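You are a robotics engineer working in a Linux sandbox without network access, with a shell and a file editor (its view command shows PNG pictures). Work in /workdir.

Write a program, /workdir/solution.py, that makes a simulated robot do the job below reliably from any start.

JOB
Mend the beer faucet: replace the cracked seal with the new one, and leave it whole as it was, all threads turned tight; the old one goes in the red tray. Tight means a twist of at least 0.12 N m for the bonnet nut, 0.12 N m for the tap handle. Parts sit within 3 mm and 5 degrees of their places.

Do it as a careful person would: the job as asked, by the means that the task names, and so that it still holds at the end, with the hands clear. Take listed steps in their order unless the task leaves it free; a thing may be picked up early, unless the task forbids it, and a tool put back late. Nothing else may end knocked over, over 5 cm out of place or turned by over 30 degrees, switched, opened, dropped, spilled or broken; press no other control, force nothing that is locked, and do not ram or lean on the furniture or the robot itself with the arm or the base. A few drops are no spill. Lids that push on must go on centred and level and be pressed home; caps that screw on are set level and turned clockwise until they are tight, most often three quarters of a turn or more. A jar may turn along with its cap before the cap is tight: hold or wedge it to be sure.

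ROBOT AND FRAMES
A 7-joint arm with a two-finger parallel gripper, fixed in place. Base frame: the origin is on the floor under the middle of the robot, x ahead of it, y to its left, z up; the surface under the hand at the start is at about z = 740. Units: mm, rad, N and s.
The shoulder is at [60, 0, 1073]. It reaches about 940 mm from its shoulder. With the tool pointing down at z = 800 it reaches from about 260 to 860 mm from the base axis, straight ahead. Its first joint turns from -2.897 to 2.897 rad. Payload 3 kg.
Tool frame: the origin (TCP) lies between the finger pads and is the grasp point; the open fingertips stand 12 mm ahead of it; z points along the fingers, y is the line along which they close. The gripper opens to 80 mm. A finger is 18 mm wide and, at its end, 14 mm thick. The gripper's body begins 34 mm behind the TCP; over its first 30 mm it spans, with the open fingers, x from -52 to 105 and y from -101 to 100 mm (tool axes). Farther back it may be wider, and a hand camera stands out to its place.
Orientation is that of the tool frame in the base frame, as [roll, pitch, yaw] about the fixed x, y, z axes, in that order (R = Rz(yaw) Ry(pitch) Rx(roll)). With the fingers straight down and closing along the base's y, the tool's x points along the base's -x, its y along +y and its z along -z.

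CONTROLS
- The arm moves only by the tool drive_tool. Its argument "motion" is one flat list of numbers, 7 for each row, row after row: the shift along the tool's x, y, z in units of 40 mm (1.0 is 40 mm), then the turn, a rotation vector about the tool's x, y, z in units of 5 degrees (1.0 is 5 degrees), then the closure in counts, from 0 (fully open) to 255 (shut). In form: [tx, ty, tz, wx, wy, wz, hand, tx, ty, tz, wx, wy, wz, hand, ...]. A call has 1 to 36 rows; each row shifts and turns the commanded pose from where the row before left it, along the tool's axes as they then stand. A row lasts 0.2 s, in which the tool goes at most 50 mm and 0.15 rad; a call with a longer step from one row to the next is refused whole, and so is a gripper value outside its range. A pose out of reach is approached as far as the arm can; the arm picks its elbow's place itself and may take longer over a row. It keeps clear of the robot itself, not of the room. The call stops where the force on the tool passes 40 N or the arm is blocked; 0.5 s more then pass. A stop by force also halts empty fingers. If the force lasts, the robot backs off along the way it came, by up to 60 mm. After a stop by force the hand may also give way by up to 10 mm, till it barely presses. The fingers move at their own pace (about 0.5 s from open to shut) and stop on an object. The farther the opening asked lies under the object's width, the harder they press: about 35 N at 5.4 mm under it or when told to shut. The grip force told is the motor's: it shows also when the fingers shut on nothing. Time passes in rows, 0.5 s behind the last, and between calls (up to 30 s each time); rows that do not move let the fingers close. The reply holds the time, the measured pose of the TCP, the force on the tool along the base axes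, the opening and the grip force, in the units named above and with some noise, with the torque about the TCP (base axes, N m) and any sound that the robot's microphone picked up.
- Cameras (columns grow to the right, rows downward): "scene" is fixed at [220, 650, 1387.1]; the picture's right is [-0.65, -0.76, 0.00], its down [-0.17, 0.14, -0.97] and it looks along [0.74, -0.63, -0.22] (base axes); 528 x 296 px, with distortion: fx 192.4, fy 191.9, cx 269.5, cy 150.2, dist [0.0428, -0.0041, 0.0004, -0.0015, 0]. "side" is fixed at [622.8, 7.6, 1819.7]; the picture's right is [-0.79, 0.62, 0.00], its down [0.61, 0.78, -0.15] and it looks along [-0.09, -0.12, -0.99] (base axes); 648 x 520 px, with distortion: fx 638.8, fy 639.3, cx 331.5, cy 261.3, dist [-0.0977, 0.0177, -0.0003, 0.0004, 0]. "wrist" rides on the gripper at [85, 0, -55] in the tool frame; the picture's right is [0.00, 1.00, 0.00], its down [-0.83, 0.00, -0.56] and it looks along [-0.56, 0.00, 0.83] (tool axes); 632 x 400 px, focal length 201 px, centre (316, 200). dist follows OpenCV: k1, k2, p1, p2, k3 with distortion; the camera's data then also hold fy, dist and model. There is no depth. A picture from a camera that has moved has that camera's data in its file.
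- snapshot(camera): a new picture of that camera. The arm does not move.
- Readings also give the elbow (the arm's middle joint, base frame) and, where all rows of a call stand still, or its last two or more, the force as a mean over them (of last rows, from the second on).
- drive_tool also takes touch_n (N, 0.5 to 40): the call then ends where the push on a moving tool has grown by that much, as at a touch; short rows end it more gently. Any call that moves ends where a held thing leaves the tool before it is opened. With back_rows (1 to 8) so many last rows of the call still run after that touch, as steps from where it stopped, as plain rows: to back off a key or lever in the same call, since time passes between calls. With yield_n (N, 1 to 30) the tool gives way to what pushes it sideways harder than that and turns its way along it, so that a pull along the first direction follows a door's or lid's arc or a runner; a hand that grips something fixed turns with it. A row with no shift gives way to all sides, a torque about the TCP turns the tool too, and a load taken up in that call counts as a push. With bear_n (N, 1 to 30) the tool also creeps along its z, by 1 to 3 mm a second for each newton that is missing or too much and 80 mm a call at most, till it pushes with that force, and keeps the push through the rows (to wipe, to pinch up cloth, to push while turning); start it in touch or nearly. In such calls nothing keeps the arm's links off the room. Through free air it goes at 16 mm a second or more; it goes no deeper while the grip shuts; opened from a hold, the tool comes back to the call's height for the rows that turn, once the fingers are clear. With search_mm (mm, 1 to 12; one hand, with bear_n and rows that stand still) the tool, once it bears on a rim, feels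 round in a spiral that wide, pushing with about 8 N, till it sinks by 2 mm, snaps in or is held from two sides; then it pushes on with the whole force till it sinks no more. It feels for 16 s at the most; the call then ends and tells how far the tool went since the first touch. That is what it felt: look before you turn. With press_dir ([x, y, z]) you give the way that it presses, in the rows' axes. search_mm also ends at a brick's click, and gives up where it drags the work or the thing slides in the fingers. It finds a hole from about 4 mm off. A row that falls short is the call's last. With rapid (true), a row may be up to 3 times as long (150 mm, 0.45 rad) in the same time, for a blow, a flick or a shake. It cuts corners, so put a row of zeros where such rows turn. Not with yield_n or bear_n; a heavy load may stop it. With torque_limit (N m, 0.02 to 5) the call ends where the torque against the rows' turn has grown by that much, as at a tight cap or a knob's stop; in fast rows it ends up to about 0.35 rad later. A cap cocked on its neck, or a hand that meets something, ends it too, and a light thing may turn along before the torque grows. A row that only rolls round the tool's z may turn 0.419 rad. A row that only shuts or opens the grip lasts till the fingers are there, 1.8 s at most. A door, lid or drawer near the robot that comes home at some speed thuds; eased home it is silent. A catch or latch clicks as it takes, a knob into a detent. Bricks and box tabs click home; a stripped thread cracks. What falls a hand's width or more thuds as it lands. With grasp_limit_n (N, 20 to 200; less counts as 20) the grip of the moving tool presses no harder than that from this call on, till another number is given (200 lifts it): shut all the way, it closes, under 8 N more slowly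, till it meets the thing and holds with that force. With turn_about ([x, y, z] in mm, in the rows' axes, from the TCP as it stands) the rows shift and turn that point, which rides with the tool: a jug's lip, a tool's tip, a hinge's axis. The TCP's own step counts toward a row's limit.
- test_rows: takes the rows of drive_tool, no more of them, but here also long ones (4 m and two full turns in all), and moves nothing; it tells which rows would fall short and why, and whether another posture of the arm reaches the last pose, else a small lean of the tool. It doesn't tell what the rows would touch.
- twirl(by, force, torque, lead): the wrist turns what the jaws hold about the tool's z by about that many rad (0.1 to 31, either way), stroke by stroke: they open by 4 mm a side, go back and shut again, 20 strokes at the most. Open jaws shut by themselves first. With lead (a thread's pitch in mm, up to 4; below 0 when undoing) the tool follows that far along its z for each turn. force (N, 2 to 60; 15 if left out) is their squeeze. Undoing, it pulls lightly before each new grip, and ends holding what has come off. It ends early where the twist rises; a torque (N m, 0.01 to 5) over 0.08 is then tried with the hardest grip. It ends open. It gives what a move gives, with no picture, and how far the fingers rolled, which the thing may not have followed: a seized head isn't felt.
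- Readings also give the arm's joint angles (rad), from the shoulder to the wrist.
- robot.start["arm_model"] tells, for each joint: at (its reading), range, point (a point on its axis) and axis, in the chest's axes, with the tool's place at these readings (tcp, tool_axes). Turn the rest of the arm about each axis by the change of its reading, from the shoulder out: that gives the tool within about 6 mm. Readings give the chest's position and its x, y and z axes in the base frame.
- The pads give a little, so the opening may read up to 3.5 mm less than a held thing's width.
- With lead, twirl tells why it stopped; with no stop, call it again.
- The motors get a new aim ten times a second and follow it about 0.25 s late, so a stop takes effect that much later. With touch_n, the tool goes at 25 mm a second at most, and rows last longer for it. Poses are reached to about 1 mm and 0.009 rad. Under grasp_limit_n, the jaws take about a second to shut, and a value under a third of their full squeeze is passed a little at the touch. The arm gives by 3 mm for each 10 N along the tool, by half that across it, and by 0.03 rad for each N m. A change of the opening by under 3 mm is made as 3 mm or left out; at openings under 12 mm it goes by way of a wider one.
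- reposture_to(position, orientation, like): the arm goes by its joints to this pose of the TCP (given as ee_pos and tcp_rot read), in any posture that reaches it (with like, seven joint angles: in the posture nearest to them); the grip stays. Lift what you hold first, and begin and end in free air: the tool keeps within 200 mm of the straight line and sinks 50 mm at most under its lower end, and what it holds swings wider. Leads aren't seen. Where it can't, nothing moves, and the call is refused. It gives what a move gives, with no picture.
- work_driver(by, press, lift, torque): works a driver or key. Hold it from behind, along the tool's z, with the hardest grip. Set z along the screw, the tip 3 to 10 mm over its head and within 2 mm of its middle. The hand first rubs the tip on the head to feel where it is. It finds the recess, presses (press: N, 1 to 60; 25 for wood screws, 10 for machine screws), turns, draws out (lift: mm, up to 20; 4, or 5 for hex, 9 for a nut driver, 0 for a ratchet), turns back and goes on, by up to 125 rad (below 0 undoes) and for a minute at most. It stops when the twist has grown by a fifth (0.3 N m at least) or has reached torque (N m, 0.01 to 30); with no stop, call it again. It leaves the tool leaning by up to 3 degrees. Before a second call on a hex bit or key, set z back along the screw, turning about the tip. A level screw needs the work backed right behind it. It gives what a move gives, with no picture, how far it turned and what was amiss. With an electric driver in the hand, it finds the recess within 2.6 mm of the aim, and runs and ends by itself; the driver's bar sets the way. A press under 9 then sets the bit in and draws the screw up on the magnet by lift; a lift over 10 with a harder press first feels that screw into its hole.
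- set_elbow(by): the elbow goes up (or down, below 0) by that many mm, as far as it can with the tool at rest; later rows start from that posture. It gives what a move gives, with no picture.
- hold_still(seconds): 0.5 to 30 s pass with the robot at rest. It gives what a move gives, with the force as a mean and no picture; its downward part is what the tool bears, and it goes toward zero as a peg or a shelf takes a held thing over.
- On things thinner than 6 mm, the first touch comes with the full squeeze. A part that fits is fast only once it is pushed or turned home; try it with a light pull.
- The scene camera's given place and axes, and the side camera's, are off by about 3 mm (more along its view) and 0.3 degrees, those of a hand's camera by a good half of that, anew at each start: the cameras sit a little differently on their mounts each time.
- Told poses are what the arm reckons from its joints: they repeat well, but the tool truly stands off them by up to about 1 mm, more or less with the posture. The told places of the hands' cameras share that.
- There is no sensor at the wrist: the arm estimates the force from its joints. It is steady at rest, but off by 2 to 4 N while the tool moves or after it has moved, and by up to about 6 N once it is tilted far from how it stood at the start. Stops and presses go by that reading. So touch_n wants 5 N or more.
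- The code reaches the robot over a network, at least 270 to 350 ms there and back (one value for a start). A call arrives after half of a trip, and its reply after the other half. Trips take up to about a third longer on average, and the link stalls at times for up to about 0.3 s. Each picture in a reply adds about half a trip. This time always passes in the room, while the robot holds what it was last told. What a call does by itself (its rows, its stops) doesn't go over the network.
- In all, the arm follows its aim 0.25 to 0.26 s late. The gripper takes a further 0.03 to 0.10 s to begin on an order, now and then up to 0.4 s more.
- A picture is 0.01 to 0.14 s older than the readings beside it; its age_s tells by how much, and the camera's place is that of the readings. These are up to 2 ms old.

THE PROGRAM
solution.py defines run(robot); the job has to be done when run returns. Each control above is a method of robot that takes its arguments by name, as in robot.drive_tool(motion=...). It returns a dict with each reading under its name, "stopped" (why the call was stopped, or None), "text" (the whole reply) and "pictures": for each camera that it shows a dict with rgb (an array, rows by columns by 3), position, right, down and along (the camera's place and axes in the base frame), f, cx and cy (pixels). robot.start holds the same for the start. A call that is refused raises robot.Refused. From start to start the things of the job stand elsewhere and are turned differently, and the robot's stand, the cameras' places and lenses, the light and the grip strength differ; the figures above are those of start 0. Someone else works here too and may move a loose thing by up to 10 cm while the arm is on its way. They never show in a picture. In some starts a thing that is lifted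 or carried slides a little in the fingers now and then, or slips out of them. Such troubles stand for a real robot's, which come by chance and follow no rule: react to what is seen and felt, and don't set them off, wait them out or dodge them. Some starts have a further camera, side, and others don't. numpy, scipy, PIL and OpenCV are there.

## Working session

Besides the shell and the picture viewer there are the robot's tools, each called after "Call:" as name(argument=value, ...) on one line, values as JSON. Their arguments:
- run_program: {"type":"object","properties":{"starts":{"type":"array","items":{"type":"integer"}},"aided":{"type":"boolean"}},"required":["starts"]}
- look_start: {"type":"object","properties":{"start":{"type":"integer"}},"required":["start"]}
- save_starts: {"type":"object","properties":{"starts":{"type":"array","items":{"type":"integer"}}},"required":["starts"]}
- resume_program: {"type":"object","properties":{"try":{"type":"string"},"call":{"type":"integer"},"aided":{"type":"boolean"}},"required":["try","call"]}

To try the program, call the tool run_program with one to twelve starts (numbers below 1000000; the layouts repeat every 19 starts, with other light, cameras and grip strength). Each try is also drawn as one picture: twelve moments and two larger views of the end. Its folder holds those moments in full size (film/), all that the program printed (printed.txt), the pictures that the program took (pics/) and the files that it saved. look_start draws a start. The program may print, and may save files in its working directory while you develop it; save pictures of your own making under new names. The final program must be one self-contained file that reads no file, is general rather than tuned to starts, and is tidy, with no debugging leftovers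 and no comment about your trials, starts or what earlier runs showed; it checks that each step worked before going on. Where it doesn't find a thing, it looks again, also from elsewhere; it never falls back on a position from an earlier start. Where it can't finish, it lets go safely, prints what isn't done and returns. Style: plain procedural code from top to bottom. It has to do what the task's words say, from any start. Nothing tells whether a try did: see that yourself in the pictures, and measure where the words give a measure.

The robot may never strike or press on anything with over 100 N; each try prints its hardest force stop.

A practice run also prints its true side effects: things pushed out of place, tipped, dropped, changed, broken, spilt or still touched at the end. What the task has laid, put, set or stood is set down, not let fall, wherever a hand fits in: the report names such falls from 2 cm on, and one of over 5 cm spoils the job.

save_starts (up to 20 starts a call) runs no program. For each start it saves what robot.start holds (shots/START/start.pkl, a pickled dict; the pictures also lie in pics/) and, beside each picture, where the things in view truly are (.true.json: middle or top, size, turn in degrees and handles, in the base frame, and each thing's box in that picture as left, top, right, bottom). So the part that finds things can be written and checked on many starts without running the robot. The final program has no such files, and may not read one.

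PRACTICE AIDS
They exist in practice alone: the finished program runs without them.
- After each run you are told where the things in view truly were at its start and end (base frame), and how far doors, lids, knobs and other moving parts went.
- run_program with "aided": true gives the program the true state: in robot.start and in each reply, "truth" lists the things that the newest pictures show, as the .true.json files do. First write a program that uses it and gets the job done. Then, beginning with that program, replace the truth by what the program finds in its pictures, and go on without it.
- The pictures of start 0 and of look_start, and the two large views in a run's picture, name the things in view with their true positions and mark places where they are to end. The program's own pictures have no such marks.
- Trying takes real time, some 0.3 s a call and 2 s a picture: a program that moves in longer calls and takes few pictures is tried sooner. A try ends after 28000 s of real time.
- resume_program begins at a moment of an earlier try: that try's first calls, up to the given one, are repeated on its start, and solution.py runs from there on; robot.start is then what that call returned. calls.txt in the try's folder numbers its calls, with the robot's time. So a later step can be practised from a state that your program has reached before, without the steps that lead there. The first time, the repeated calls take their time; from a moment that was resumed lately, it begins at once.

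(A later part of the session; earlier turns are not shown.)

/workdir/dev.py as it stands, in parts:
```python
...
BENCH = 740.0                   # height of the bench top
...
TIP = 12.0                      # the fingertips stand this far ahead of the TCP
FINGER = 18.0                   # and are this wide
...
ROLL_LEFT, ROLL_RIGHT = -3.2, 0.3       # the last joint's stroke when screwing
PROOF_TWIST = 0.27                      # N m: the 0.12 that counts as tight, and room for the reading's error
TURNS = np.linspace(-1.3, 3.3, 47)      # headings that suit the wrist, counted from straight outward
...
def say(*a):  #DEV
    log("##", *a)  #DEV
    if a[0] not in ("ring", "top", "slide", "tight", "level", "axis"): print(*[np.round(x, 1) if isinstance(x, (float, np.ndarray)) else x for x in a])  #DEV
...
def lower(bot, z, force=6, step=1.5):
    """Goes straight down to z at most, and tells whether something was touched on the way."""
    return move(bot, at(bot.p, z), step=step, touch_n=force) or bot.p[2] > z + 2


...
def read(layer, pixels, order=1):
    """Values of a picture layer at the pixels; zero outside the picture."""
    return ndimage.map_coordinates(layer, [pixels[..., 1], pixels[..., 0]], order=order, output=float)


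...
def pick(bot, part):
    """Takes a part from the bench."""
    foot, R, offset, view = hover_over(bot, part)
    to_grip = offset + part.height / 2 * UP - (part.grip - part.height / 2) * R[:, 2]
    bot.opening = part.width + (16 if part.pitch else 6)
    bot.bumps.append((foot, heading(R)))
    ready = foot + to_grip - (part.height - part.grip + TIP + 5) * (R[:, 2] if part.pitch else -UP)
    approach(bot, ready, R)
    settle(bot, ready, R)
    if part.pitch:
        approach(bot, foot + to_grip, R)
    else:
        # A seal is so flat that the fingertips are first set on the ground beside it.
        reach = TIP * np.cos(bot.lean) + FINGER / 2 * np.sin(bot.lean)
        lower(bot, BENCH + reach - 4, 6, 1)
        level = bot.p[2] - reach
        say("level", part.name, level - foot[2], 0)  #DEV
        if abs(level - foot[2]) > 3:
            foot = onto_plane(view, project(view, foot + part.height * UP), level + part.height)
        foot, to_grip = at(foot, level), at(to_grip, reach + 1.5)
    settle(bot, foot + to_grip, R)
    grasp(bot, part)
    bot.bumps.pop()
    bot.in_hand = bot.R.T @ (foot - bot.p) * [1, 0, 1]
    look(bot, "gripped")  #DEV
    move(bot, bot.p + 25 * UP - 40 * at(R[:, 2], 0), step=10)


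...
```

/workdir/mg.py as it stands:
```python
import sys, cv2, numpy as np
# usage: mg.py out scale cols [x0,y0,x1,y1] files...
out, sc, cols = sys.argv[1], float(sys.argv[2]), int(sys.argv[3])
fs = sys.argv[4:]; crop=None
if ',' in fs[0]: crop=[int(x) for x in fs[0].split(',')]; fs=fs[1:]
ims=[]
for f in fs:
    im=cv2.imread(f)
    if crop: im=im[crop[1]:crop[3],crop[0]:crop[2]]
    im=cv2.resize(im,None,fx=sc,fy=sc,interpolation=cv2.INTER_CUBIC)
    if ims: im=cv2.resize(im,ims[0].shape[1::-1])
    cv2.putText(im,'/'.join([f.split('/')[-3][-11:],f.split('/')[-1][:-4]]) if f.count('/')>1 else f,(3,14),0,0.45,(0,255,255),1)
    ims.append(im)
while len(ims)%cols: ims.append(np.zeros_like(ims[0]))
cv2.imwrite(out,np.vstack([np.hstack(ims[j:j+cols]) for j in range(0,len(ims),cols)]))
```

```bash
cd /workdir && grep -n -B14 -A10 "STOP" runs/080_start742/trace.txt | cut -c1-260
```

```text
306-    t438.7 p[208.4, 576.0, 990.4] r[3.136, -0.004, -2.389] F[-0.6, 1.1, -3.0] Tz-0.03 w80.1 q7 0.623 
307-    t440.6 p[128.4, 461.8, 989.3] r[3.142, 0.004, -1.712] F[0.8, 0.1, -1.1] Tz-0.17 w80.1 q7 -0.063 
308-  LOOK 26 high new seal [129.0, 460.0, 744.0] 0; bonnet nut [212.0, 433.0, 750.0] 0; tap handle [104.0, 685.0, 787.0] 0; cracked seal [344.0, 397.0, 748.0] 0;
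309-  blob new seal [127.95 461.45 744.8 ] 281.85 0.98
310-  heading -0.0 0.0 0 25.0
311-    t443.7 p[128.7, 462.3, 989.2] r[3.142, 0.002, -1.723] F[0.1, 1.4, -0.8] Tz-0.17 w56.1 q7 -0.051 
312-    t452.9 p[128.1, 460.2, 779.6] r[-3.14, 0.0, -1.714] F[1.2, 0.4, -0.1] Tz0.15 w40.3 q7 0.23 
313-  LOOK 27 hover new seal [129.0, 460.0, 744.0] 0; bonnet nut [212.0, 433.0, 750.0] 0; tap handle [104.0, 685.0, 787.0] 0;
314-  fit new seal [128.58 460.83 740.  ] off [ 0.63 -0.62] match 0.96
315-  posture upright [128.58 460.83 740.  ] None
316-  inspected upright [128.58 460.83 740.  ] None
317-    t455.0 p[128.9, 460.8, 765.2] r[-3.14, -0.002, -1.721] F[-0.3, -0.1, -1.2] Tz0.08 w24.2 q7 0.253 
318-    t456.0 p[128.8, 460.6, 765.3] r[-3.14, -0.002, -1.719] F[-0.2, 0.3, -1.4] Tz0.11 w24.2 q7 0.251 
319-    t459.9 p[128.5, 460.0, 752.5] r[-3.141, -0.002, -1.719] F[-1.8, 0.5, -0.9] Tz-0.05 w24.2 q7 0.267 stopped in row 15: the force on the tool passed its limit at 40 N (the readings are from after the stop); the commanded pose is now the measured one
320:## STOP 459.9 stopped in row 15: the force on the tool passed its limit at 40 N (the readings are from after the stop); the commanded pose is now the measured one
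321-## level new seal 0.5 0
322-    t461.0 p[129.1, 460.9, 753.8] r[-3.14, -0.002, -1.719] F[0.2, 1.2, -1.3] Tz-0.07 w24.2 q7 0.265 
323-    t462.0 p[129.2, 460.8, 753.9] r[-3.14, -0.002, -1.719] F[0.2, 1.1, -1.3] Tz-0.05 w24.2 q7 0.265 
324-    t463.1 p[127.5, 460.7, 753.9] r[-3.14, -0.002, -1.719] F[1.5, 0.9, -0.1] Tz-0.07 w24.2 q7 0.269 
325-    t464.2 p[129.0, 461.1, 753.8] r[-3.14, -0.002, -1.721] F[1.6, 1.5, 0.0] Tz-0.12 w24.2 q7 0.265 
326-    t465.3 p[128.9, 461.1, 753.8] r[-3.14, -0.002, -1.719] F[1.6, 1.4, -0.1] Tz-0.11 w24.2 q7 0.265 
327-    t466.7 p[128.4, 461.3, 753.7] r[-3.14, -0.002, -1.721] F[0.6, 0.5, -1.2] Tz0.01 w17.6 q7 0.269 
328-    t468.2 p[128.2, 461.0, 778.8] r[-3.14, -0.002, -1.721] F[0.8, 1.5, -1.1] Tz-0.13 w17.6 q7 0.237 
329-    t471.1 p[128.2, 460.6, 925.8] r[-3.14, -0.002, -1.721] F[0.6, 2.7, -1.6] Tz-0.09 w17.6 q7 0.0 
330-    t474.0 p[209.0, 578.0, 926.0] r[3.136, 0.005, -2.386] F[0.7, 1.3, -0.7] Tz-0.05 w17.6 q7 0.653 
```

```bash
cd /workdir && grep -l "passed its limit" runs/0[5-8]*/trace.txt | head -20; echo; grep -h -B2 "passed its limit" runs/0[5-8]*/trace.txt | grep -v "^##" | cut -c1-200 | head -60; echo; ls runs/0[5-8]*/trace.txt | wc -l; grep -h "^## level" runs/0[6-8]*/trace.txt | awk '{print $(NF-1)}' | sort -n | uniq -c | head -40; cat runs/080_start742/calls.txt | grep -n "459\|456" | cut -c1-300
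```

```text
runs/053_start400/trace.txt
runs/056_start505/trace.txt
runs/065_start528/trace.txt
runs/079_start603/trace.txt
runs/080_start742/trace.txt

    t251.7 p[98.1, 683.3, 773.0] r[3.142, 0.0, -0.007] F[0.2, 2.3, 1.0] Tz0.09 w41.5 q7 -1.431 
    t254.3 p[98.9, 683.0, 758.8] r[-3.14, 0.0, -0.007] F[1.5, 3.3, 5.5] Tz0.13 w41.5 q7 -1.44 
    t255.4 p[99.0, 682.7, 758.9] r[3.14, 0.002, -0.007] F[0.2, 2.7, 3.3] Tz-0.01 w36.3 q7 -1.44 stopped in row 1: the force on the tool passed its limit at 40 N (the readings are from after the stop);
--
    t447.2 p[409.0, 296.1, 765.4] r[-3.138, 0.007, -2.839] F[1.3, -2.1, 0.6] Tz0.06 w24.0 q7 0.738 
    t448.2 p[409.6, 297.0, 764.9] r[-3.138, 0.007, -2.839] F[-0.1, -2.9, 1.8] Tz0.07 w24.0 q7 0.74 
    t451.9 p[409.5, 296.5, 752.9] r[-3.139, 0.006, -2.84] F[0.9, -1.1, 1.4] Tz-0.06 w24.0 q7 0.754 stopped in row 15: the force on the tool passed its limit at 40 N (the readings are from after the st
--
    t445.5 p[367.7, 251.3, 764.8] r[-3.142, -0.003, 2.728] F[-0.2, -0.6, -1.5] Tz0.16 w25.0 q7 1.44 
    t446.5 p[367.8, 251.3, 764.9] r[-3.142, -0.003, 2.728] F[-0.1, -0.7, -1.5] Tz0.13 w25.0 q7 1.44 
    t450.4 p[367.3, 250.7, 752.4] r[-3.142, -0.001, 2.728] F[-0.3, -0.9, -0.7] Tz-0.14 w25.0 q7 1.466 stopped in row 16: the force on the tool passed its limit at 40 N (the readings are from after the
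--
    t874.7 p[314.4, 683.0, 870.2] r[-3.142, 0.003, -0.92] F[1.8, 1.5, 0.7] Tz0.11 w40.6 q7 -0.819 
    t875.8 p[318.4, 684.7, 871.3] r[3.14, 0.003, -0.92] F[0.7, 1.1, -0.5] Tz0.02 w40.6 q7 -0.826 
    t876.9 p[314.9, 683.8, 871.7] r[-3.142, 0.002, -0.92] F[0.1, -2.8, 0.4] Tz0.13 w26.6 q7 -0.82 stopped in row 1: the force on the tool passed its limit at 40 N (the readings are from after the stop
--
    t455.0 p[128.9, 460.8, 765.2] r[-3.14, -0.002, -1.721] F[-0.3, -0.1, -1.2] Tz0.08 w24.2 q7 0.253 
    t456.0 p[128.8, 460.6, 765.3] r[-3.14, -0.002, -1.719] F[-0.2, 0.3, -1.4] Tz0.11 w24.2 q7 0.251 
    t459.9 p[128.5, 460.0, 752.5] r[-3.141, -0.002, -1.719] F[-1.8, 0.5, -0.9] Tz-0.05 w24.2 q7 0.267 stopped in row 15: the force on the tool passed its limit at 40 N (the readings are from after the

98
      1 -0.5
      1 -0.2
      1 -0.1
      3 0.0
      2 0.1
      6 0.2
      2 0.3
      4 0.4
      8 0.5
      3 0.6
      3 0.7
      1 0.74
      2 0.8
      2 0.9
      3 1.0
      1 1.04
      1 1.4
262:262 456.0 s drive_tool
263:263 459.9 s drive_tool
456:456 779.2 s drive_tool
459:459 782.5 s drive_tool
```

```bash
cd /workdir && cat twin.sh; cat solution_probe.py; cat build.py; grep -h "twists" runs/080_*/trace.txt | cut -c1-150
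```

```text
#!/bin/bash
# logging twin of the final program: same calls, no extra looks
grep -v -E '^\s+look\(bot, "[a-z ]*"\)  #DEV' dev.py > solution.py
_screw = screw
def yaw(bot, name):
    t = {x["name"]: x["yaw"] for x in bot.robot.snapshot(camera="wrist").get("truth") or []}
    return t.get(name, 0) - t.get("beer faucet", 0)
def screw(bot, part, travel):
    _screw(bot, part, travel)
    y0 = yaw(bot, part.name)
    take_hold(bot, part, 0)
    drive(bot, [row(bot, turn=(0, 0, 0.05))] * 14)
    jaws(bot, part.width + 14)
    print("SLACK", part.name, y0 - yaw(bot, part.name))
import re
s=open('dev.py').read()
s=''.join(l for l in s.splitlines(True) if not l.rstrip().endswith('#DEV'))
s=s.replace(', tag=""','').replace('look(bot, tag)','look(bot)')
s=re.sub(r'look\(bot, "[^"]*"\)','look(bot)',s)
s=re.sub(r'(look_down_on\(bot, [^"\n]*?), "[^"]*"\)',r'\1)',s)
s=s.replace('''# ---------------------------------------------------------------- geometry''','''# ---------------------------------------------------------------- geometry''')
open('solution.py','w').write(s)
for i,l in enumerate(s.split('\n'),1):
    if len(l)>120: print(i,len(l),l.strip()[:100])
print(len(s.split('\n')),'lines', [w for w in ('DEV','log(','say(','json','truth','tag') if re.search(r'(?<![\w.])'+re.escape(w),s)])
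## twists bonnet nut -0.56 [0.27, 0.26, 0.4, 0.14, 0.54]
## twists tap handle -0.28 [0.57, 0.33]
## twists bonnet nut -0.23 [0.17, 0.46, 0.17, 0.01, 0.33]
## twists tap handle 0.2 [0.37, 0.16, 0.57]
## twists bonnet nut -0.7 [-0.02, 0.21, 0.28, -0.12, 0.36]
## twists tap handle -0.04 [0.57, 0.38]
## twists bonnet nut -0.75 [0.14, 0.19, 0.36, -0.01, 0.19, 0.16, 0.09, 0.21, 0.33]
## twists tap handle 0.29 [0.14, 0.44, 0.34]
## twists bonnet nut -0.96 [0.32, 0.19, 0.05, 0.39]
## twists tap handle -0.3 [0.35, 0.46]
## twists bonnet nut -0.72 [0.02, 0.38, 0.06, 0.05, 0.32]
## twists tap handle 0.05 [0.27, 0.55, 0.47]
## twists bonnet nut -0.81 [0.14, 0.36, 0.32]
## twists tap handle -0.01 [0.55, 0.3]
## twists bonnet nut -0.99 [0.36, 0.09, 0.29]
## twists tap handle -0.21 [0.36, 0.78]
## twists bonnet nut -0.84 [0.24, 0.53, 0.44]
## twists tap handle -0.0 [0.77, 0.27, 0.77]
## twists bonnet nut -0.45 [0.05, 0.19, 0.21, -0.02, 0.09, 0.11, 0.23, 0.35, 0.09, 0.05]
## twists bonnet nut -1.34 [0.04, 0.33, 0.13, 0.03, 0.2, 0.06, 0.3]
## twists tap handle -0.16 [0.38, 0.17, 0.45]
## twists bonnet nut -0.54 [0.27, 0.17, 0.35, 0.2, 0.14, 0.29]
## twists tap handle -0.24 [0.24, 0.36, 0.32]
```

```bash
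cd /workdir && python3 - <<'EOF'
s=open('dev.py').read()
old=s[s.index("        # A seal is so flat"):s.index('        say("level"')]
new='''        # A seal is so flat that the fingertips feel for anything that it lies on, down to just over the bench.
        reach = TIP * np.cos(bot.lean) + FINGER / 2 * np.sin(bot.lean)
        touched = lower(bot, BENCH + reach + 1.5, 6, 1)
        level = bot.p[2] - reach if touched else BENCH + 0.5
'''
s=s.replace(old,new).replace('say("level", part.name, level - foot[2], 0)','say("level", part.name, level - foot[2], touched)')
s=s.replace("PROOF_TWIST = 0.27 ","PROOF_TWIST = 0.25 ")
open('dev.py','w').write(s)
EOF
bash twin.sh; cat solution_probe.py >> solution.py; rm -f trace.txt log.jsonl; python3 -c "import solution"
```

```text
(no output)
```

Call:
run_program(starts=[743,742,744,731,706,206,747,505], aided=true)

```text
start 743: the program ran to its end; ended at 938 s after 556 calls; force stops 0; side effects: none; picture: runs/081_start743/film.png
truly, at the start (base frame, mm): new seal middle [164.0, 462.0, 744.0], turned -121.0 degrees; bonnet nut middle [244.0, 612.0, 857.0], turned -45.0 degrees; tap handle middle [244.0, 612.0, 923.0], turned -45.0 degrees; faucet scrap top [375.0, 424.0, 744.0], turned -45.0 degrees
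truly, at the end (base frame, mm): new seal middle [245.0, 615.0, 859.0], turned -156.0 degrees; bonnet nut middle [245.0, 614.0, 857.0], turned 131.0 degrees; tap handle middle [245.0, 614.0, 923.0], turned 150.0 degrees; cracked seal middle [378.0, 429.0, 748.0], turned -7.0 degrees; faucet scrap top [375.0, 424.0, 744.0], turned -45.0 degrees; beer faucet middle [262.0, 597.0, 819.0], turned -45.0 degrees; faucet leaflet middle [364.0, 762.0, 873.0], turned -43.0 degrees; bar mat middle [81.0, 732.0, 743.0], turned -45.0 degrees; red tray middle [375.0, 424.0, 752.0], turned -45.0 degrees; table football ball middle [477.0, 373.0, 761.0], turned -142.0 degrees
twists bonnet nut -0.8 [0.18, 0.44, 0.33]
SLACK bonnet nut 0.0
twists tap handle -0.3 [0.64, 0.6]
SLACK tap handle 0.0
The faucet is mended.

start 742: the program ran to its end; ended at 1027 s after 609 calls; force stops 0; side effects: none; picture: runs/081_start742/film.png
truly, at the start (base frame, mm): new seal middle [129.0, 460.0, 744.0], turned 71.0 degrees; bonnet nut middle [209.0, 576.0, 857.0], turned -45.0 degrees; tap handle middle [209.0, 576.0, 923.0], turned -45.0 degrees; faucet scrap top [339.0, 389.0, 744.0], turned -45.0 degrees
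truly, at the end (base frame, mm): new seal middle [207.0, 578.0, 859.0], turned 38.0 degrees; bonnet nut middle [207.0, 578.0, 857.0], turned -177.0 degrees; tap handle middle [207.0, 578.0, 923.0], turned -165.0 degrees; cracked seal middle [342.0, 395.0, 748.0], turned 4.0 degrees; faucet scrap top [339.0, 389.0, 744.0], turned -45.0 degrees; beer faucet middle [225.0, 561.0, 819.0], turned -44.0 degrees; faucet leaflet middle [363.0, 731.0, 873.0], turned -45.0 degrees; bar mat middle [46.0, 697.0, 743.0], turned -45.0 degrees; table football ball middle [417.0, 453.0, 761.0], turned -134.0 degrees; red tray middle [339.0, 389.0, 752.0], turned -45.0 degrees; odds dish middle [417.0, 453.0, 749.0], turned -44.0 degrees
STOP 156.6 stopped in row 1: the held thing left the tool; the commanded pose is now the measured one
Trying to take off the tap handle: the tap handle slipped out of the fingers.
twists bonnet nut -0.5 [0.26, 0.03, 0.42]
SLACK bonnet nut 0.0
STOP 869.1 stopped in row 10: it sank and bears again, or is held from two sides; the commanded pose is now the measured one
slid tap handle 5.4
STOP 888.5 stopped in row 10: it sank and bears again, or is held from two sides; the commanded pose is now the measured one
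twists tap handle -0.0 [0.23, 0.53, 0.42]
SLACK tap handle 0.0
The faucet is mended.

start 744: the program ran to its end; ended at 1000 s after 598 calls; force stops 0; side effects: none; picture: runs/081_start744/film.png
truly, at the start (base frame, mm): new seal middle [47.0, 604.0, 744.0], turned -143.0 degrees; bonnet nut middle [173.0, 612.0, 857.0], turned -45.0 degrees; tap handle middle [173.0, 612.0, 923.0], turned -45.0 degrees; faucet scrap top [304.0, 424.0, 744.0], turned -45.0 degrees; red tray middle [304.0, 424.0, 752.0], turned -45.0 degrees
truly, at the end (base frame, mm): new seal middle [174.0, 614.0, 859.0], turned 105.0 degrees; bonnet nut middle [173.0, 614.0, 857.0], turned 122.0 degrees; tap handle middle [173.0, 614.0, 923.0], turned -169.0 degrees; cracked seal middle [306.0, 429.0, 748.0], turned -18.0 degrees; faucet scrap top [304.0, 424.0, 744.0], turned -45.0 degrees; beer faucet middle [191.0, 596.0, 819.0], turned -45.0 degrees; faucet leaflet middle [301.0, 790.0, 873.0], turned -45.0 degrees; bar mat middle [10.0, 732.0, 743.0], turned -45.0 degrees; red tray middle [304.0, 424.0, 752.0], turned -45.0 degrees; table football ball middle [466.0, 447.0, 761.0], turned -133.0 degrees
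twists bonnet nut -0.8 [0.44, -0.02, 0.11, 0.25, -0.1, 0.43]
SLACK bonnet nut 0.0
twists tap handle -0.1 [0.31, 0.28]
SLACK tap handle 0.0
The faucet is mended.

start 731: the program ran to its end; ended at 988 s after 584 calls; force stops 0; side effects: none; picture: runs/081_start731/film.png
truly, at the start (base frame, mm): new seal middle [187.0, 685.0, 750.0], turned -144.0 degrees; bonnet nut middle [350.0, 647.0, 857.0], turned -45.0 degrees; tap handle middle [350.0, 647.0, 923.0], turned -45.0 degrees; faucet scrap top [481.0, 460.0, 744.0], turned -45.0 degrees
truly, at the end (base frame, mm): new seal middle [351.0, 649.0, 859.0], turned -149.0 degrees; bonnet nut middle [350.0, 649.0, 857.0], turned -167.0 degrees; tap handle middle [350.0, 649.0, 923.0], turned 178.0 degrees; cracked seal middle [484.0, 466.0, 748.0], turned -83.0 degrees; faucet scrap top [481.0, 460.0, 744.0], turned -45.0 degrees; beer faucet middle [368.0, 631.0, 819.0], turned -45.0 degrees; faucet leaflet middle [499.0, 790.0, 873.0], turned -45.0 degrees; red tray middle [481.0, 460.0, 752.0], turned -45.0 degrees; bar mat middle [143.0, 753.0, 743.0], turned -17.0 degrees; table football ball middle [637.0, 461.0, 761.0], turned -140.0 degrees
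no match at hover bonnet nut
STOP 585.3 stopped in row 10: it sank and bears again, or is held from two sides; the commanded pose is now the measured one
twists bonnet nut -0.6 [0.23, 0.0, 0.47, 0.4]
SLACK bonnet nut 0.0
twists tap handle -0.3 [0.17, 0.47, 0.27]
SLACK tap handle 0.0
The faucet is mended.

start 706: the program ran to its end; ended at 945 s after 569 calls; force stops 0; side effects: none; picture: runs/081_start706/film.png
truly, at the start (base frame, mm): new seal middle [48.0, 604.0, 744.0], turned -143.0 degrees; bonnet nut middle [173.0, 612.0, 857.0], turned -45.0 degrees; tap handle middle [173.0, 612.0, 923.0], turned -45.0 degrees; faucet scrap top [304.0, 424.0, 744.0], turned -45.0 degrees
truly, at the end (base frame, mm): new seal middle [174.0, 616.0, 859.0], turned 107.0 degrees; bonnet nut middle [173.0, 616.0, 857.0], turned 136.0 degrees; tap handle middle [173.0, 616.0, 923.0], turned -163.0 degrees; cracked seal middle [308.0, 428.0, 748.0], turned -8.0 degrees; faucet scrap top [304.0, 424.0, 744.0], turned -45.0 degrees; beer faucet middle [191.0, 598.0, 819.0], turned -45.0 degrees; faucet leaflet middle [301.0, 790.0, 873.0], turned -45.0 degrees; bar mat middle [11.0, 732.0, 743.0], turned -45.0 degrees; red tray middle [304.0, 424.0, 752.0], turned -45.0 degrees; table football ball middle [467.0, 447.0, 761.0], turned -133.0 degrees
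twists bonnet nut -0.8 [0.11, 0.31, 0.27]
SLACK bonnet nut 0.0
twists tap handle -0.2 [0.23, 0.34, 0.27]
SLACK tap handle 0.0
The faucet is mended.

start 206: the program ran to its end; ended at 999 s after 605 calls; force stops 0; side effects: none; picture: runs/081_start206/film.png
truly, at the start (base frame, mm): new seal middle [523.0, 660.0, 750.0], turned 102.0 degrees; bonnet nut middle [605.0, 410.0, 857.0], turned -90.0 degrees; tap handle middle [605.0, 410.0, 923.0], turned -90.0 degrees; faucet scrap top [565.0, 185.0, 744.0], turned -90.0 degrees; beer faucet middle [605.0, 385.0, 819.0], turned -90.0 degrees; red tray middle [565.0, 185.0, 752.0], turned -90.0 degrees
truly, at the end (base frame, mm): new seal middle [608.0, 411.0, 859.0], turned 84.0 degrees; bonnet nut middle [608.0, 412.0, 857.0], turned -1.0 degrees; tap handle middle [608.0, 412.0, 923.0], turned 109.0 degrees; cracked seal middle [569.0, 184.0, 748.0], turned -48.0 degrees; faucet scrap top [565.0, 185.0, 744.0], turned -90.0 degrees; beer faucet middle [608.0, 387.0, 819.0], turned -90.0 degrees; faucet leaflet middle [794.0, 451.0, 873.0], turned -90.0 degrees; red tray middle [565.0, 185.0, 752.0], turned -90.0 degrees; table football ball middle [723.0, 159.0, 761.0], turned -162.0 degrees; bar mat middle [504.0, 645.0, 743.0], turned -84.0 degrees; odds dish middle [723.0, 159.0, 749.0], turned -72.0 degrees
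STOP 565.0 stopped in row 10: it sank and bears again, or is held from two sides; the commanded pose is now the measured one
twists bonnet nut -0.7 [0.07, 0.32, 0.21, -0.03, 0.22, 0.07, 0.26]
SLACK bonnet nut 0.0
twists tap handle -0.3 [0.22, 0.47, 0.42]
SLACK tap handle 0.0
The faucet is mended.

start 747: the program ran to its end; ended at 984 s after 610 calls; force stops 0; side effects: none; picture: runs/081_start747/film.png
truly, at the start (base frame, mm): new seal middle [114.0, 636.0, 744.0], turned -68.0 degrees; bonnet nut middle [315.0, 682.0, 857.0], turned -45.0 degrees; tap handle middle [315.0, 682.0, 923.0], turned -45.0 degrees; faucet scrap top [445.0, 495.0, 744.0], turned -45.0 degrees
truly, at the end (base frame, mm): new seal middle [316.0, 685.0, 859.0], turned -108.0 degrees; bonnet nut middle [316.0, 684.0, 857.0], turned -161.0 degrees; tap handle middle [316.0, 684.0, 923.0], turned 160.0 degrees; cracked seal middle [448.0, 501.0, 748.0], turned -90.0 degrees; faucet scrap top [445.0, 495.0, 744.0], turned -45.0 degrees; beer faucet middle [333.0, 666.0, 819.0], turned -46.0 degrees; faucet leaflet middle [464.0, 835.0, 873.0], turned -45.0 degrees; bar mat middle [152.0, 803.0, 743.0], turned -45.0 degrees; red tray middle [445.0, 495.0, 752.0], turned -45.0 degrees; table football ball middle [586.0, 508.0, 761.0], turned -109.0 degrees; odds dish middle [586.0, 508.0, 749.0], turned -19.0 degrees
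twists bonnet nut -0.6 [0.24, 0.03, 0.35, 0.2, 0.3]
SLACK bonnet nut 0.0
twists tap handle -0.2 [0.55, 0.32]
SLACK tap handle 0.0
The faucet is mended.

start 505: the program ran to its end; ended at 953 s after 562 calls; force stops 0; side effects: none; picture: runs/081_start505/film.png
truly, at the start (base frame, mm): new seal middle [409.0, 295.0, 744.0], turned -54.0 degrees; bonnet nut middle [505.0, 310.0, 857.0], turned -90.0 degrees; tap handle middle [505.0, 310.0, 923.0], turned -90.0 degrees; faucet scrap top [465.0, 85.0, 744.0], turned -90.0 degrees; red tray middle [465.0, 85.0, 752.0], turned -90.0 degrees
truly, at the end (base frame, mm): new seal middle [506.0, 310.0, 859.0], turned -60.0 degrees; bonnet nut middle [506.0, 311.0, 857.0], turned 156.0 degrees; tap handle middle [506.0, 311.0, 923.0], turned 154.0 degrees; cracked seal middle [469.0, 88.0, 748.0], turned -78.0 degrees; faucet scrap top [465.0, 85.0, 744.0], turned -90.0 degrees; beer faucet middle [506.0, 286.0, 819.0], turned -90.0 degrees; faucet leaflet middle [702.0, 328.0, 873.0], turned -90.0 degrees; bar mat middle [475.0, 510.0, 743.0], turned -90.0 degrees; red tray middle [465.0, 85.0, 752.0], turned -90.0 degrees; table football ball middle [544.0, -24.0, 761.0], turned 175.0 degrees
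STOP 477.1 stopped in row 10: it sank and bears again, or is held from two sides; the commanded pose is now the measured one
STOP 565.9 stopped in row 10: it sank and bears again, or is held from two sides; the commanded pose is now the measured one
twists bonnet nut -0.5 [0.26, -0.03, 0.35]
SLACK bonnet nut 0.0
twists tap handle 0.3 [0.5, 0.41]
SLACK tap handle 0.0
The faucet is mended.
```

```bash
cd /workdir && grep -n -B22 -A22 "no match" runs/081_start731/trace.txt | grep -v "    t[0-9]" | cut -c1-220; cat show.py | head -40
```

```text
369-  LOOK 34 high new seal [351.0, 648.0, 859.0] 0; bonnet nut [132.0, 738.0, 756.0] 0; tap handle [300.0, 572.0, 781.0] 0;
370-  blob bonnet nut [134.15 742.76 752.6 ] 707.25 1.0
371-  heading -0.0 0.0 0 25.0
374-  LOOK 35 hover new seal [351.0, 648.0, 859.0] 0; bonnet nut [115.0, 827.0, 756.0] 0; tap handle [300.0, 572.0, 781.0] 0;
375-  fit bonnet nut [117.69 753.7  746.  ] off [-16.46  10.93] match 0.1
376-  fit bonnet nut [122.74 750.27 746.  ] off [-11.41   7.51] match 0.12
377-  knurls 1.42 0.0
378-  posture None [134.15 742.76 746.  ] 1.42
381-  LOOK 36 steep new seal [351.0, 648.0, 859.0] 0; bonnet nut [115.0, 827.0, 756.0] 0; tap handle [300.0, 572.0, 781.0] 0;
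383-  fit bonnet nut [140.95 735.15 746.  ] off [ 6.8  -7.62] match 0.0
384-  fit bonnet nut [144.25 734.04 746.  ] off [10.1  -8.72] match 0.03
385-  knurls 2.0 0.0
386-  inspected None [134.15 742.76 746.  ] 5.14
387:## no match at hover bonnet nut
389-  LOOK 37 high new seal [351.0, 648.0, 859.0] 0; bonnet nut [115.0, 827.0, 756.0] 0; tap handle [300.0, 572.0, 781.0] 0;
390-  blob bonnet nut [116.66 838.08 752.6 ] 662.87 0.76
392-  LOOK 38 high new seal [351.0, 648.0, 859.0] 0; bonnet nut [115.0, 827.0, 756.0] 0; tap handle [300.0, 572.0, 781.0] 0;
393-  blob bonnet nut [116.97 837.63 752.6 ] 762.51 0.87
394-  heading -0.0 0.35 -5 -8.16
397-  LOOK 39 hover new seal [351.0, 648.0, 859.0] 0; bonnet nut [115.0, 827.0, 756.0] 0; tap handle [300.0, 572.0, 781.0] 0;
398-  fit bonnet nut [115.46 826.4  746.  ] off [ -1.52 -11.22] match 0.88
399-  posture upright [115.46 826.4  746.  ] None
401-  LOOK 40 hover new seal [351.0, 648.0, 859.0] 0; bonnet nut [115.0, 827.0, 756.0] 0; tap handle [300.0, 572.0, 781.0] 0;
402-  fit bonnet nut [115.73 826.35 746.  ] off [ 0.28 -0.05] match 0.54
403-  fit bonnet nut [115.72 826.33 746.  ] off [ 0.26 -0.07] match 0.74
404-  posture upright [115.72 826.33 746.  ] None
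405-  inspected upright [115.72 826.33 746.  ] None
import sys, data, subprocess
# show.py out scale cols crop run:n run:n ...
fs=[]
for a in sys.argv[5:]:
    r,n=a.split(':'); L=data.load('runs/'+r)
    fs+=[e['file'] for e in L if str(e['n']) in n.split(',') or e['tag'] in n.split(',')]
subprocess.run(['python3','mg.py',*sys.argv[1:5],*fs])
```

```bash
cd /workdir && python3 - <<'EOF'
import glob,re,collections,numpy as np
for run in ('080','081'):
    d=collections.defaultdict(list)
    for f in glob.glob(f'runs/{run}_*/trace.txt'):
        tag=None
        for l in open(f):
            m=re.match(r'\s+LOOK \d+ (\w+)',l)
            if m: tag=m.group(1); continue
            m=re.match(r'\s+fit ([a-z ]+) \[.*match ([\d.]+)',l)
            if m: d[tag,m.group(1)].append(float(m.group(2)))
    print(run)
    for k,v in sorted(d.items()): print('  ',k,len(v),np.percentile(v,[0,10,50]).round(2))
EOF
```

```text
080
   ('above', 'tap handle') 11 [0.81 0.86 0.96]
   ('handle', 'tap handle') 33 [0.11 0.24 0.89]
   ('hover', 'bonnet nut') 13 [0.8  0.84 0.94]
   ('hover', 'new seal') 11 [0.8  0.85 0.94]
   ('hover', 'tap handle') 22 [0.88 0.9  0.96]
   ('in', 'cracked seal') 11 [0.88 0.94 1.  ]
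   ('ring', 'tap handle') 33 [0.86 0.9  0.94]
   ('stem', 'stem') 231 [0.52 0.69 0.93]
081
   ('above', 'tap handle') 8 [0.93 0.95 0.96]
   ('handle', 'tap handle') 25 [0.18 0.23 0.92]
   ('hover', 'bonnet nut') 12 [0.1  0.16 0.84]
   ('hover', 'new seal') 8 [0.73 0.86 0.96]
   ('hover', 'tap handle') 18 [0.89 0.91 0.96]
   ('in', 'cracked seal') 8 [0.82 0.84 0.97]
   ('ring', 'tap handle') 24 [0.89 0.89 0.94]
   ('steep', 'bonnet nut') 2 [0.   0.   0.02]
   ('stem', 'stem') 171 [0.5  0.68 0.86]
```

```bash
cd /workdir && python3 build.py && cp solution.py cand_v10.py && cp dev.py dev_v10.py && python3 -m pyflakes solution.py 2>&1 | head; python3 -c "import solution"; rm -f trace.txt log.jsonl
```

```text
1240 lines []
python3.13: No module named pyflakes
```

Call:
run_program(starts=[800,801,802,803,804,805,806,807,808,809,810,811])

```text
start 800: the program ran to its end; ended at 927 s after 554 calls; force stops 0; side effects: none; picture: runs/082_start800/film.png
truly, at the start (base frame, mm): new seal middle [164.0, 462.0, 744.0], turned -121.0 degrees; bonnet nut middle [244.0, 612.0, 857.0], turned -45.0 degrees; tap handle middle [244.0, 612.0, 923.0], turned -45.0 degrees; faucet scrap top [375.0, 424.0, 744.0], turned -45.0 degrees
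truly, at the end (base frame, mm): new seal middle [245.0, 614.0, 859.0], turned -157.0 degrees; bonnet nut middle [245.0, 614.0, 857.0], turned 142.0 degrees; tap handle middle [245.0, 614.0, 923.0], turned 172.0 degrees; cracked seal middle [377.0, 431.0, 748.0], turned 5.0 degrees; faucet scrap top [375.0, 424.0, 744.0], turned -45.0 degrees; beer faucet middle [262.0, 596.0, 819.0], turned -45.0 degrees; faucet leaflet middle [364.0, 762.0, 873.0], turned -43.0 degrees; bar mat middle [81.0, 732.0, 743.0], turned -45.0 degrees; red tray middle [375.0, 424.0, 752.0], turned -45.0 degrees; table football ball middle [477.0, 373.0, 761.0], turned -142.0 degrees
The faucet is mended.

start 801: the program ran to its end; ended at 986 s after 572 calls; force stops 0; side effects: none; picture: runs/082_start801/film.png
truly, at the start (base frame, mm): new seal middle [48.0, 604.0, 744.0], turned -143.0 degrees; bonnet nut middle [173.0, 612.0, 857.0], turned -45.0 degrees; tap handle middle [173.0, 612.0, 923.0], turned -45.0 degrees; faucet scrap top [304.0, 424.0, 744.0], turned -45.0 degrees
truly, at the end (base frame, mm): new seal middle [174.0, 613.0, 859.0], turned 112.0 degrees; bonnet nut middle [173.0, 613.0, 857.0], turned 133.0 degrees; tap handle middle [173.0, 613.0, 923.0], turned 168.0 degrees; cracked seal middle [306.0, 430.0, 748.0], turned 102.0 degrees; faucet scrap top [304.0, 424.0, 744.0], turned -45.0 degrees; beer faucet middle [191.0, 596.0, 819.0], turned -45.0 degrees; faucet leaflet middle [301.0, 790.0, 873.0], turned -45.0 degrees; bar mat middle [11.0, 732.0, 743.0], turned -45.0 degrees; red tray middle [304.0, 424.0, 752.0], turned -45.0 degrees; table football ball middle [467.0, 447.0, 761.0], turned -133.0 degrees
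Trying to lay the cracked seal in the red tray: the cracked seal slipped out of the fingers.
The faucet is mended.

start 802: the program ran to its end; ended at 983 s after 589 calls; force stops 0; side effects: none; picture: runs/082_start802/film.png
truly, at the start (base frame, mm): new seal middle [163.0, 579.0, 744.0], turned 172.0 degrees; bonnet nut middle [279.0, 647.0, 857.0], turned -45.0 degrees; tap handle middle [279.0, 647.0, 923.0], turned -45.0 degrees; faucet scrap top [410.0, 460.0, 744.0], turned -45.0 degrees
truly, at the end (base frame, mm): new seal middle [281.0, 651.0, 859.0], turned 134.0 degrees; bonnet nut middle [281.0, 650.0, 857.0], turned 162.0 degrees; tap handle middle [281.0, 650.0, 923.0], turned 162.0 degrees; cracked seal middle [416.0, 470.0, 748.0], turned -8.0 degrees; faucet scrap top [410.0, 460.0, 744.0], turned -45.0 degrees; beer faucet middle [298.0, 632.0, 819.0], turned -46.0 degrees; faucet leaflet middle [419.0, 785.0, 873.0], turned -42.0 degrees; bar mat middle [117.0, 767.0, 743.0], turned -45.0 degrees; red tray middle [410.0, 460.0, 752.0], turned -45.0 degrees; table football ball middle [546.0, 440.0, 761.0], turned -116.0 degrees
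The faucet is mended.

start 803: the program ran to its end; ended at 989 s after 580 calls; force stops 0; side effects: none; picture: runs/082_start803/film.png
truly, at the start (base frame, mm): new seal middle [437.0, 537.0, 750.0], turned 169.0 degrees; bonnet nut middle [555.0, 310.0, 857.0], turned -90.0 degrees; tap handle middle [555.0, 310.0, 923.0], turned -90.0 degrees; faucet scrap top [515.0, 85.0, 744.0], turned -90.0 degrees
truly, at the end (base frame, mm): new seal middle [556.0, 311.0, 859.0], turned 114.0 degrees; bonnet nut middle [556.0, 311.0, 857.0], turned 86.0 degrees; tap handle middle [556.0, 311.0, 923.0], turned 179.0 degrees; cracked seal middle [520.0, 86.0, 748.0], turned -56.0 degrees; faucet scrap top [515.0, 85.0, 744.0], turned -90.0 degrees; beer faucet middle [556.0, 286.0, 819.0], turned -90.0 degrees; faucet leaflet middle [762.0, 370.0, 873.0], turned -91.0 degrees; red tray middle [515.0, 85.0, 752.0], turned -90.0 degrees; bar mat middle [458.0, 517.0, 743.0], turned -79.0 degrees; table football ball middle [714.0, 75.0, 761.0], turned -154.0 degrees; odds dish middle [714.0, 75.0, 749.0], turned -64.0 degrees
The faucet is mended.

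start 804: the program ran to its end; ended at 989 s after 599 calls; force stops 0; side effects: none; picture: runs/082_start804/film.png
truly, at the start (base frame, mm): new seal middle [114.0, 636.0, 744.0], turned -68.0 degrees; bonnet nut middle [315.0, 682.0, 857.0], turned -45.0 degrees; tap handle middle [315.0, 682.0, 923.0], turned -45.0 degrees; faucet scrap top [445.0, 495.0, 744.0], turned -45.0 degrees
truly, at the end (base frame, mm): new seal middle [315.0, 684.0, 859.0], turned -106.0 degrees; bonnet nut middle [314.0, 684.0, 857.0], turned -148.0 degrees; tap handle middle [314.0, 684.0, 923.0], turned 167.0 degrees; cracked seal middle [449.0, 501.0, 748.0], turned -91.0 degrees; faucet scrap top [446.0, 495.0, 744.0], turned -45.0 degrees; beer faucet middle [332.0, 666.0, 819.0], turned -45.0 degrees; faucet leaflet middle [464.0, 835.0, 873.0], turned -45.0 degrees; bar mat middle [152.0, 803.0, 743.0], turned -45.0 degrees; red tray middle [446.0, 495.0, 752.0], turned -45.0 degrees; table football ball middle [586.0, 508.0, 761.0], turned -109.0 degrees; odds dish middle [586.0, 508.0, 749.0], turned -19.0 degrees
The faucet is mended.

start 805: the program ran to its end; ended at 939 s after 569 calls; force stops 0; side effects: none; picture: runs/082_start805/film.png
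truly, at the start (base frame, mm): new seal middle [132.0, 800.0, 750.0], turned -111.0 degrees; bonnet nut middle [244.0, 682.0, 857.0], turned -45.0 degrees; tap handle middle [244.0, 682.0, 923.0], turned -45.0 degrees; faucet scrap top [375.0, 495.0, 744.0], turned -45.0 degrees
truly, at the end (base frame, mm): new seal middle [244.0, 684.0, 859.0], turned -102.0 degrees; bonnet nut middle [244.0, 683.0, 857.0], turned -166.0 degrees; tap handle middle [244.0, 683.0, 923.0], turned 161.0 degrees; cracked seal middle [372.0, 500.0, 748.0], turned -4.0 degrees; faucet scrap top [375.0, 495.0, 744.0], turned -45.0 degrees; beer faucet middle [261.0, 665.0, 819.0], turned -45.0 degrees; faucet leaflet middle [372.0, 838.0, 873.0], turned -42.0 degrees; bar mat middle [50.0, 788.0, 743.0], turned -31.0 degrees; red tray middle [375.0, 495.0, 752.0], turned -45.0 degrees; table football ball middle [541.0, 613.0, 761.0], turned -143.0 degrees; odds dish middle [541.0, 613.0, 749.0], turned -53.0 degrees
The faucet is mended.

start 806: the program ran to its end; ended at 928 s after 550 calls; force stops 0; side effects: none; picture: runs/082_start806/film.png
truly, at the start (base frame, mm): new seal middle [390.0, 279.0, 744.0], turned 152.0 degrees; bonnet nut middle [505.0, 260.0, 857.0], turned -90.0 degrees; tap handle middle [505.0, 260.0, 923.0], turned -90.0 degrees; faucet scrap top [465.0, 35.0, 744.0], turned -90.0 degrees
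truly, at the end (base frame, mm): new seal middle [507.0, 261.0, 859.0], turned 135.0 degrees; bonnet nut middle [506.0, 261.0, 857.0], turned -152.0 degrees; tap handle middle [506.0, 261.0, 923.0], turned 178.0 degrees; cracked seal middle [473.0, 34.0, 748.0], turned -45.0 degrees; faucet scrap top [465.0, 35.0, 744.0], turned -90.0 degrees; beer faucet middle [506.0, 236.0, 819.0], turned -90.0 degrees; faucet leaflet middle [700.0, 326.0, 873.0], turned -90.0 degrees; bar mat middle [475.0, 460.0, 743.0], turned -90.0 degrees; red tray middle [465.0, 35.0, 752.0], turned -90.0 degrees; table football ball middle [580.0, -35.0, 761.0], turned 168.0 degrees; odds dish middle [580.0, -35.0, 749.0], turned -102.0 degrees
The faucet is mended.

start 807: the program ran to its end; ended at 936 s after 553 calls; force stops 0; side effects: none; picture: runs/082_start807/film.png
truly, at the start (base frame, mm): new seal middle [187.0, 685.0, 750.0], turned -144.0 degrees; bonnet nut middle [350.0, 647.0, 857.0], turned -45.0 degrees; tap handle middle [350.0, 647.0, 923.0], turned -45.0 degrees; faucet scrap top [481.0, 460.0, 744.0], turned -45.0 degrees
truly, at the end (base frame, mm): new seal middle [350.0, 648.0, 859.0], turned -158.0 degrees; bonnet nut middle [350.0, 648.0, 857.0], turned -162.0 degrees; tap handle middle [350.0, 648.0, 923.0], turned 168.0 degrees; cracked seal middle [482.0, 464.0, 748.0], turned -7.0 degrees; faucet scrap top [481.0, 460.0, 744.0], turned -45.0 degrees; beer faucet middle [367.0, 630.0, 819.0], turned -46.0 degrees; faucet leaflet middle [499.0, 790.0, 873.0], turned -45.0 degrees; red tray middle [481.0, 460.0, 752.0], turned -45.0 degrees; bar mat middle [143.0, 753.0, 743.0], turned -17.0 degrees; table football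 ball middle [637.0, 461.0, 761.0], turned -140.0 degrees
The faucet is mended.

start 808: the program ran to its end; ended at 901 s after 537 calls; force stops 0; side effects: none; picture: runs/082_start808/film.png
truly, at the start (base frame, mm): new seal middle [-9.0, 809.0, 750.0], turned -24.0 degrees; bonnet nut middle [173.0, 682.0, 857.0], turned -45.0 degrees; tap handle middle [173.0, 682.0, 923.0], turned -45.0 degrees; faucet scrap top [304.0, 495.0, 744.0], turned -45.0 degrees
truly, at the end (base frame, mm): new seal middle [174.0, 685.0, 859.0], turned -39.0 degrees; bonnet nut middle [174.0, 685.0, 857.0], turned 143.0 degrees; tap handle middle [174.0, 685.0, 923.0], turned 158.0 degrees; cracked seal middle [307.0, 502.0, 748.0], turned -3.0 degrees; faucet scrap top [304.0, 495.0, 744.0], turned -45.0 degrees; beer faucet middle [191.0, 667.0, 819.0], turned -45.0 degrees; faucet leaflet middle [281.0, 839.0, 873.0], turned -44.0 degrees; red tray middle [304.0, 495.0, 752.0], turned -45.0 degrees; bar mat middle [-30.0, 797.0, 743.0], turned -61.0 degrees; table football ball middle [459.0, 560.0, 761.0], turned -119.0 degrees; odds dish middle [459.0, 560.0, 749.0], turned -29.0 degrees
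The faucet is mended.

start 809: the program ran to its end; ended at 890 s after 548 calls; force stops 0; side effects: none; picture: runs/082_start809/film.png
truly, at the start (base frame, mm): new seal middle [409.0, 295.0, 744.0], turned -54.0 degrees; bonnet nut middle [505.0, 310.0, 857.0], turned -90.0 degrees; tap handle middle [505.0, 310.0, 923.0], turned -90.0 degrees; faucet scrap top [465.0, 85.0, 744.0], turned -90.0 degrees
truly, at the end (base frame, mm): new seal middle [507.0, 311.0, 859.0], turned -60.0 degrees; bonnet nut middle [507.0, 311.0, 857.0], turned -175.0 degrees; tap handle middle [507.0, 311.0, 923.0], turned 159.0 degrees; cracked seal middle [472.0, 87.0, 748.0], turned -78.0 degrees; faucet scrap top [465.0, 85.0, 744.0], turned -90.0 degrees; beer faucet middle [506.0, 286.0, 819.0], turned -90.0 degrees; faucet leaflet middle [702.0, 328.0, 873.0], turned -90.0 degrees; bar mat middle [475.0, 510.0, 743.0], turned -90.0 degrees; red tray middle [465.0, 85.0, 752.0], turned -90.0 degrees; table football ball middle [544.0, -24.0, 761.0], turned 175.0 degrees
The faucet is mended.

start 810: the program ran to its end; ended at 954 s after 572 calls; force stops 0; side effects: none; picture: runs/082_start810/film.png
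truly, at the start (base frame, mm): new seal middle [375.0, 218.0, 744.0], turned -152.0 degrees; bonnet nut middle [505.0, 310.0, 857.0], turned -90.0 degrees; tap handle middle [505.0, 310.0, 923.0], turned -90.0 degrees; faucet scrap top [465.0, 85.0, 744.0], turned -90.0 degrees
truly, at the end (base frame, mm): new seal middle [508.0, 312.0, 859.0], turned 174.0 degrees; bonnet nut middle [507.0, 312.0, 857.0], turned 120.0 degrees; tap handle middle [507.0, 312.0, 923.0], turned 172.0 degrees; cracked seal middle [460.0, 91.0, 748.0], turned -55.0 degrees; faucet scrap top [465.0, 85.0, 744.0], turned -90.0 degrees; beer faucet middle [507.0, 287.0, 819.0], turned -90.0 degrees; faucet leaflet middle [719.0, 310.0, 873.0], turned -89.0 degrees; bar mat middle [475.0, 510.0, 743.0], turned -90.0 degrees; red tray middle [465.0, 85.0, 752.0], turned -90.0 degrees; table football ball middle [587.0, -18.0, 761.0], turned 178.0 degrees
The faucet is mended.

start 811: the program ran to its end; ended at 1197 s after 662 calls; force stops 0; side effects: none; picture: runs/082_start811/film.png
truly, at the start (base frame, mm): new seal middle [472.0, 338.0, 744.0], turned 0.0 degrees; bonnet nut middle [605.0, 260.0, 857.0], turned -90.0 degrees; tap handle middle [605.0, 260.0, 923.0], turned -90.0 degrees; faucet scrap top [565.0, 35.0, 744.0], turned -90.0 degrees
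truly, at the end (base frame, mm): new seal middle [609.0, 261.0, 859.0], turned -25.0 degrees; bonnet nut middle [608.0, 261.0, 857.0], turned 125.0 degrees; tap handle middle [608.0, 261.0, 923.0], turned 50.0 degrees; cracked seal middle [574.0, 35.0, 748.0], turned -42.0 degrees; faucet scrap top [565.0, 35.0, 744.0], turned -90.0 degrees; beer faucet middle [608.0, 236.0, 819.0], turned -91.0 degrees; faucet leaflet middle [800.0, 340.0, 873.0], turned -90.0 degrees; bar mat middle [575.0, 460.0, 743.0], turned -90.0 degrees; red tray middle [565.0, 35.0, 752.0], turned -90.0 degrees; table football ball middle [675.0, -37.0, 761.0], turned 168.0 degrees; odds dish middle [675.0, -37.0, 749.0], turned -102.0 degrees
Trying to take off the tap handle: the tap handle slipped out of the fingers.
The tap handle has fallen over; standing it up.
The tap handle has fallen over; standing it up.
Trying to take off the tap handle: the fingers missed the tap handle.
The tap handle has fallen over; standing it up.
The tap handle has fallen over; standing it up.
The faucet is mended.
```

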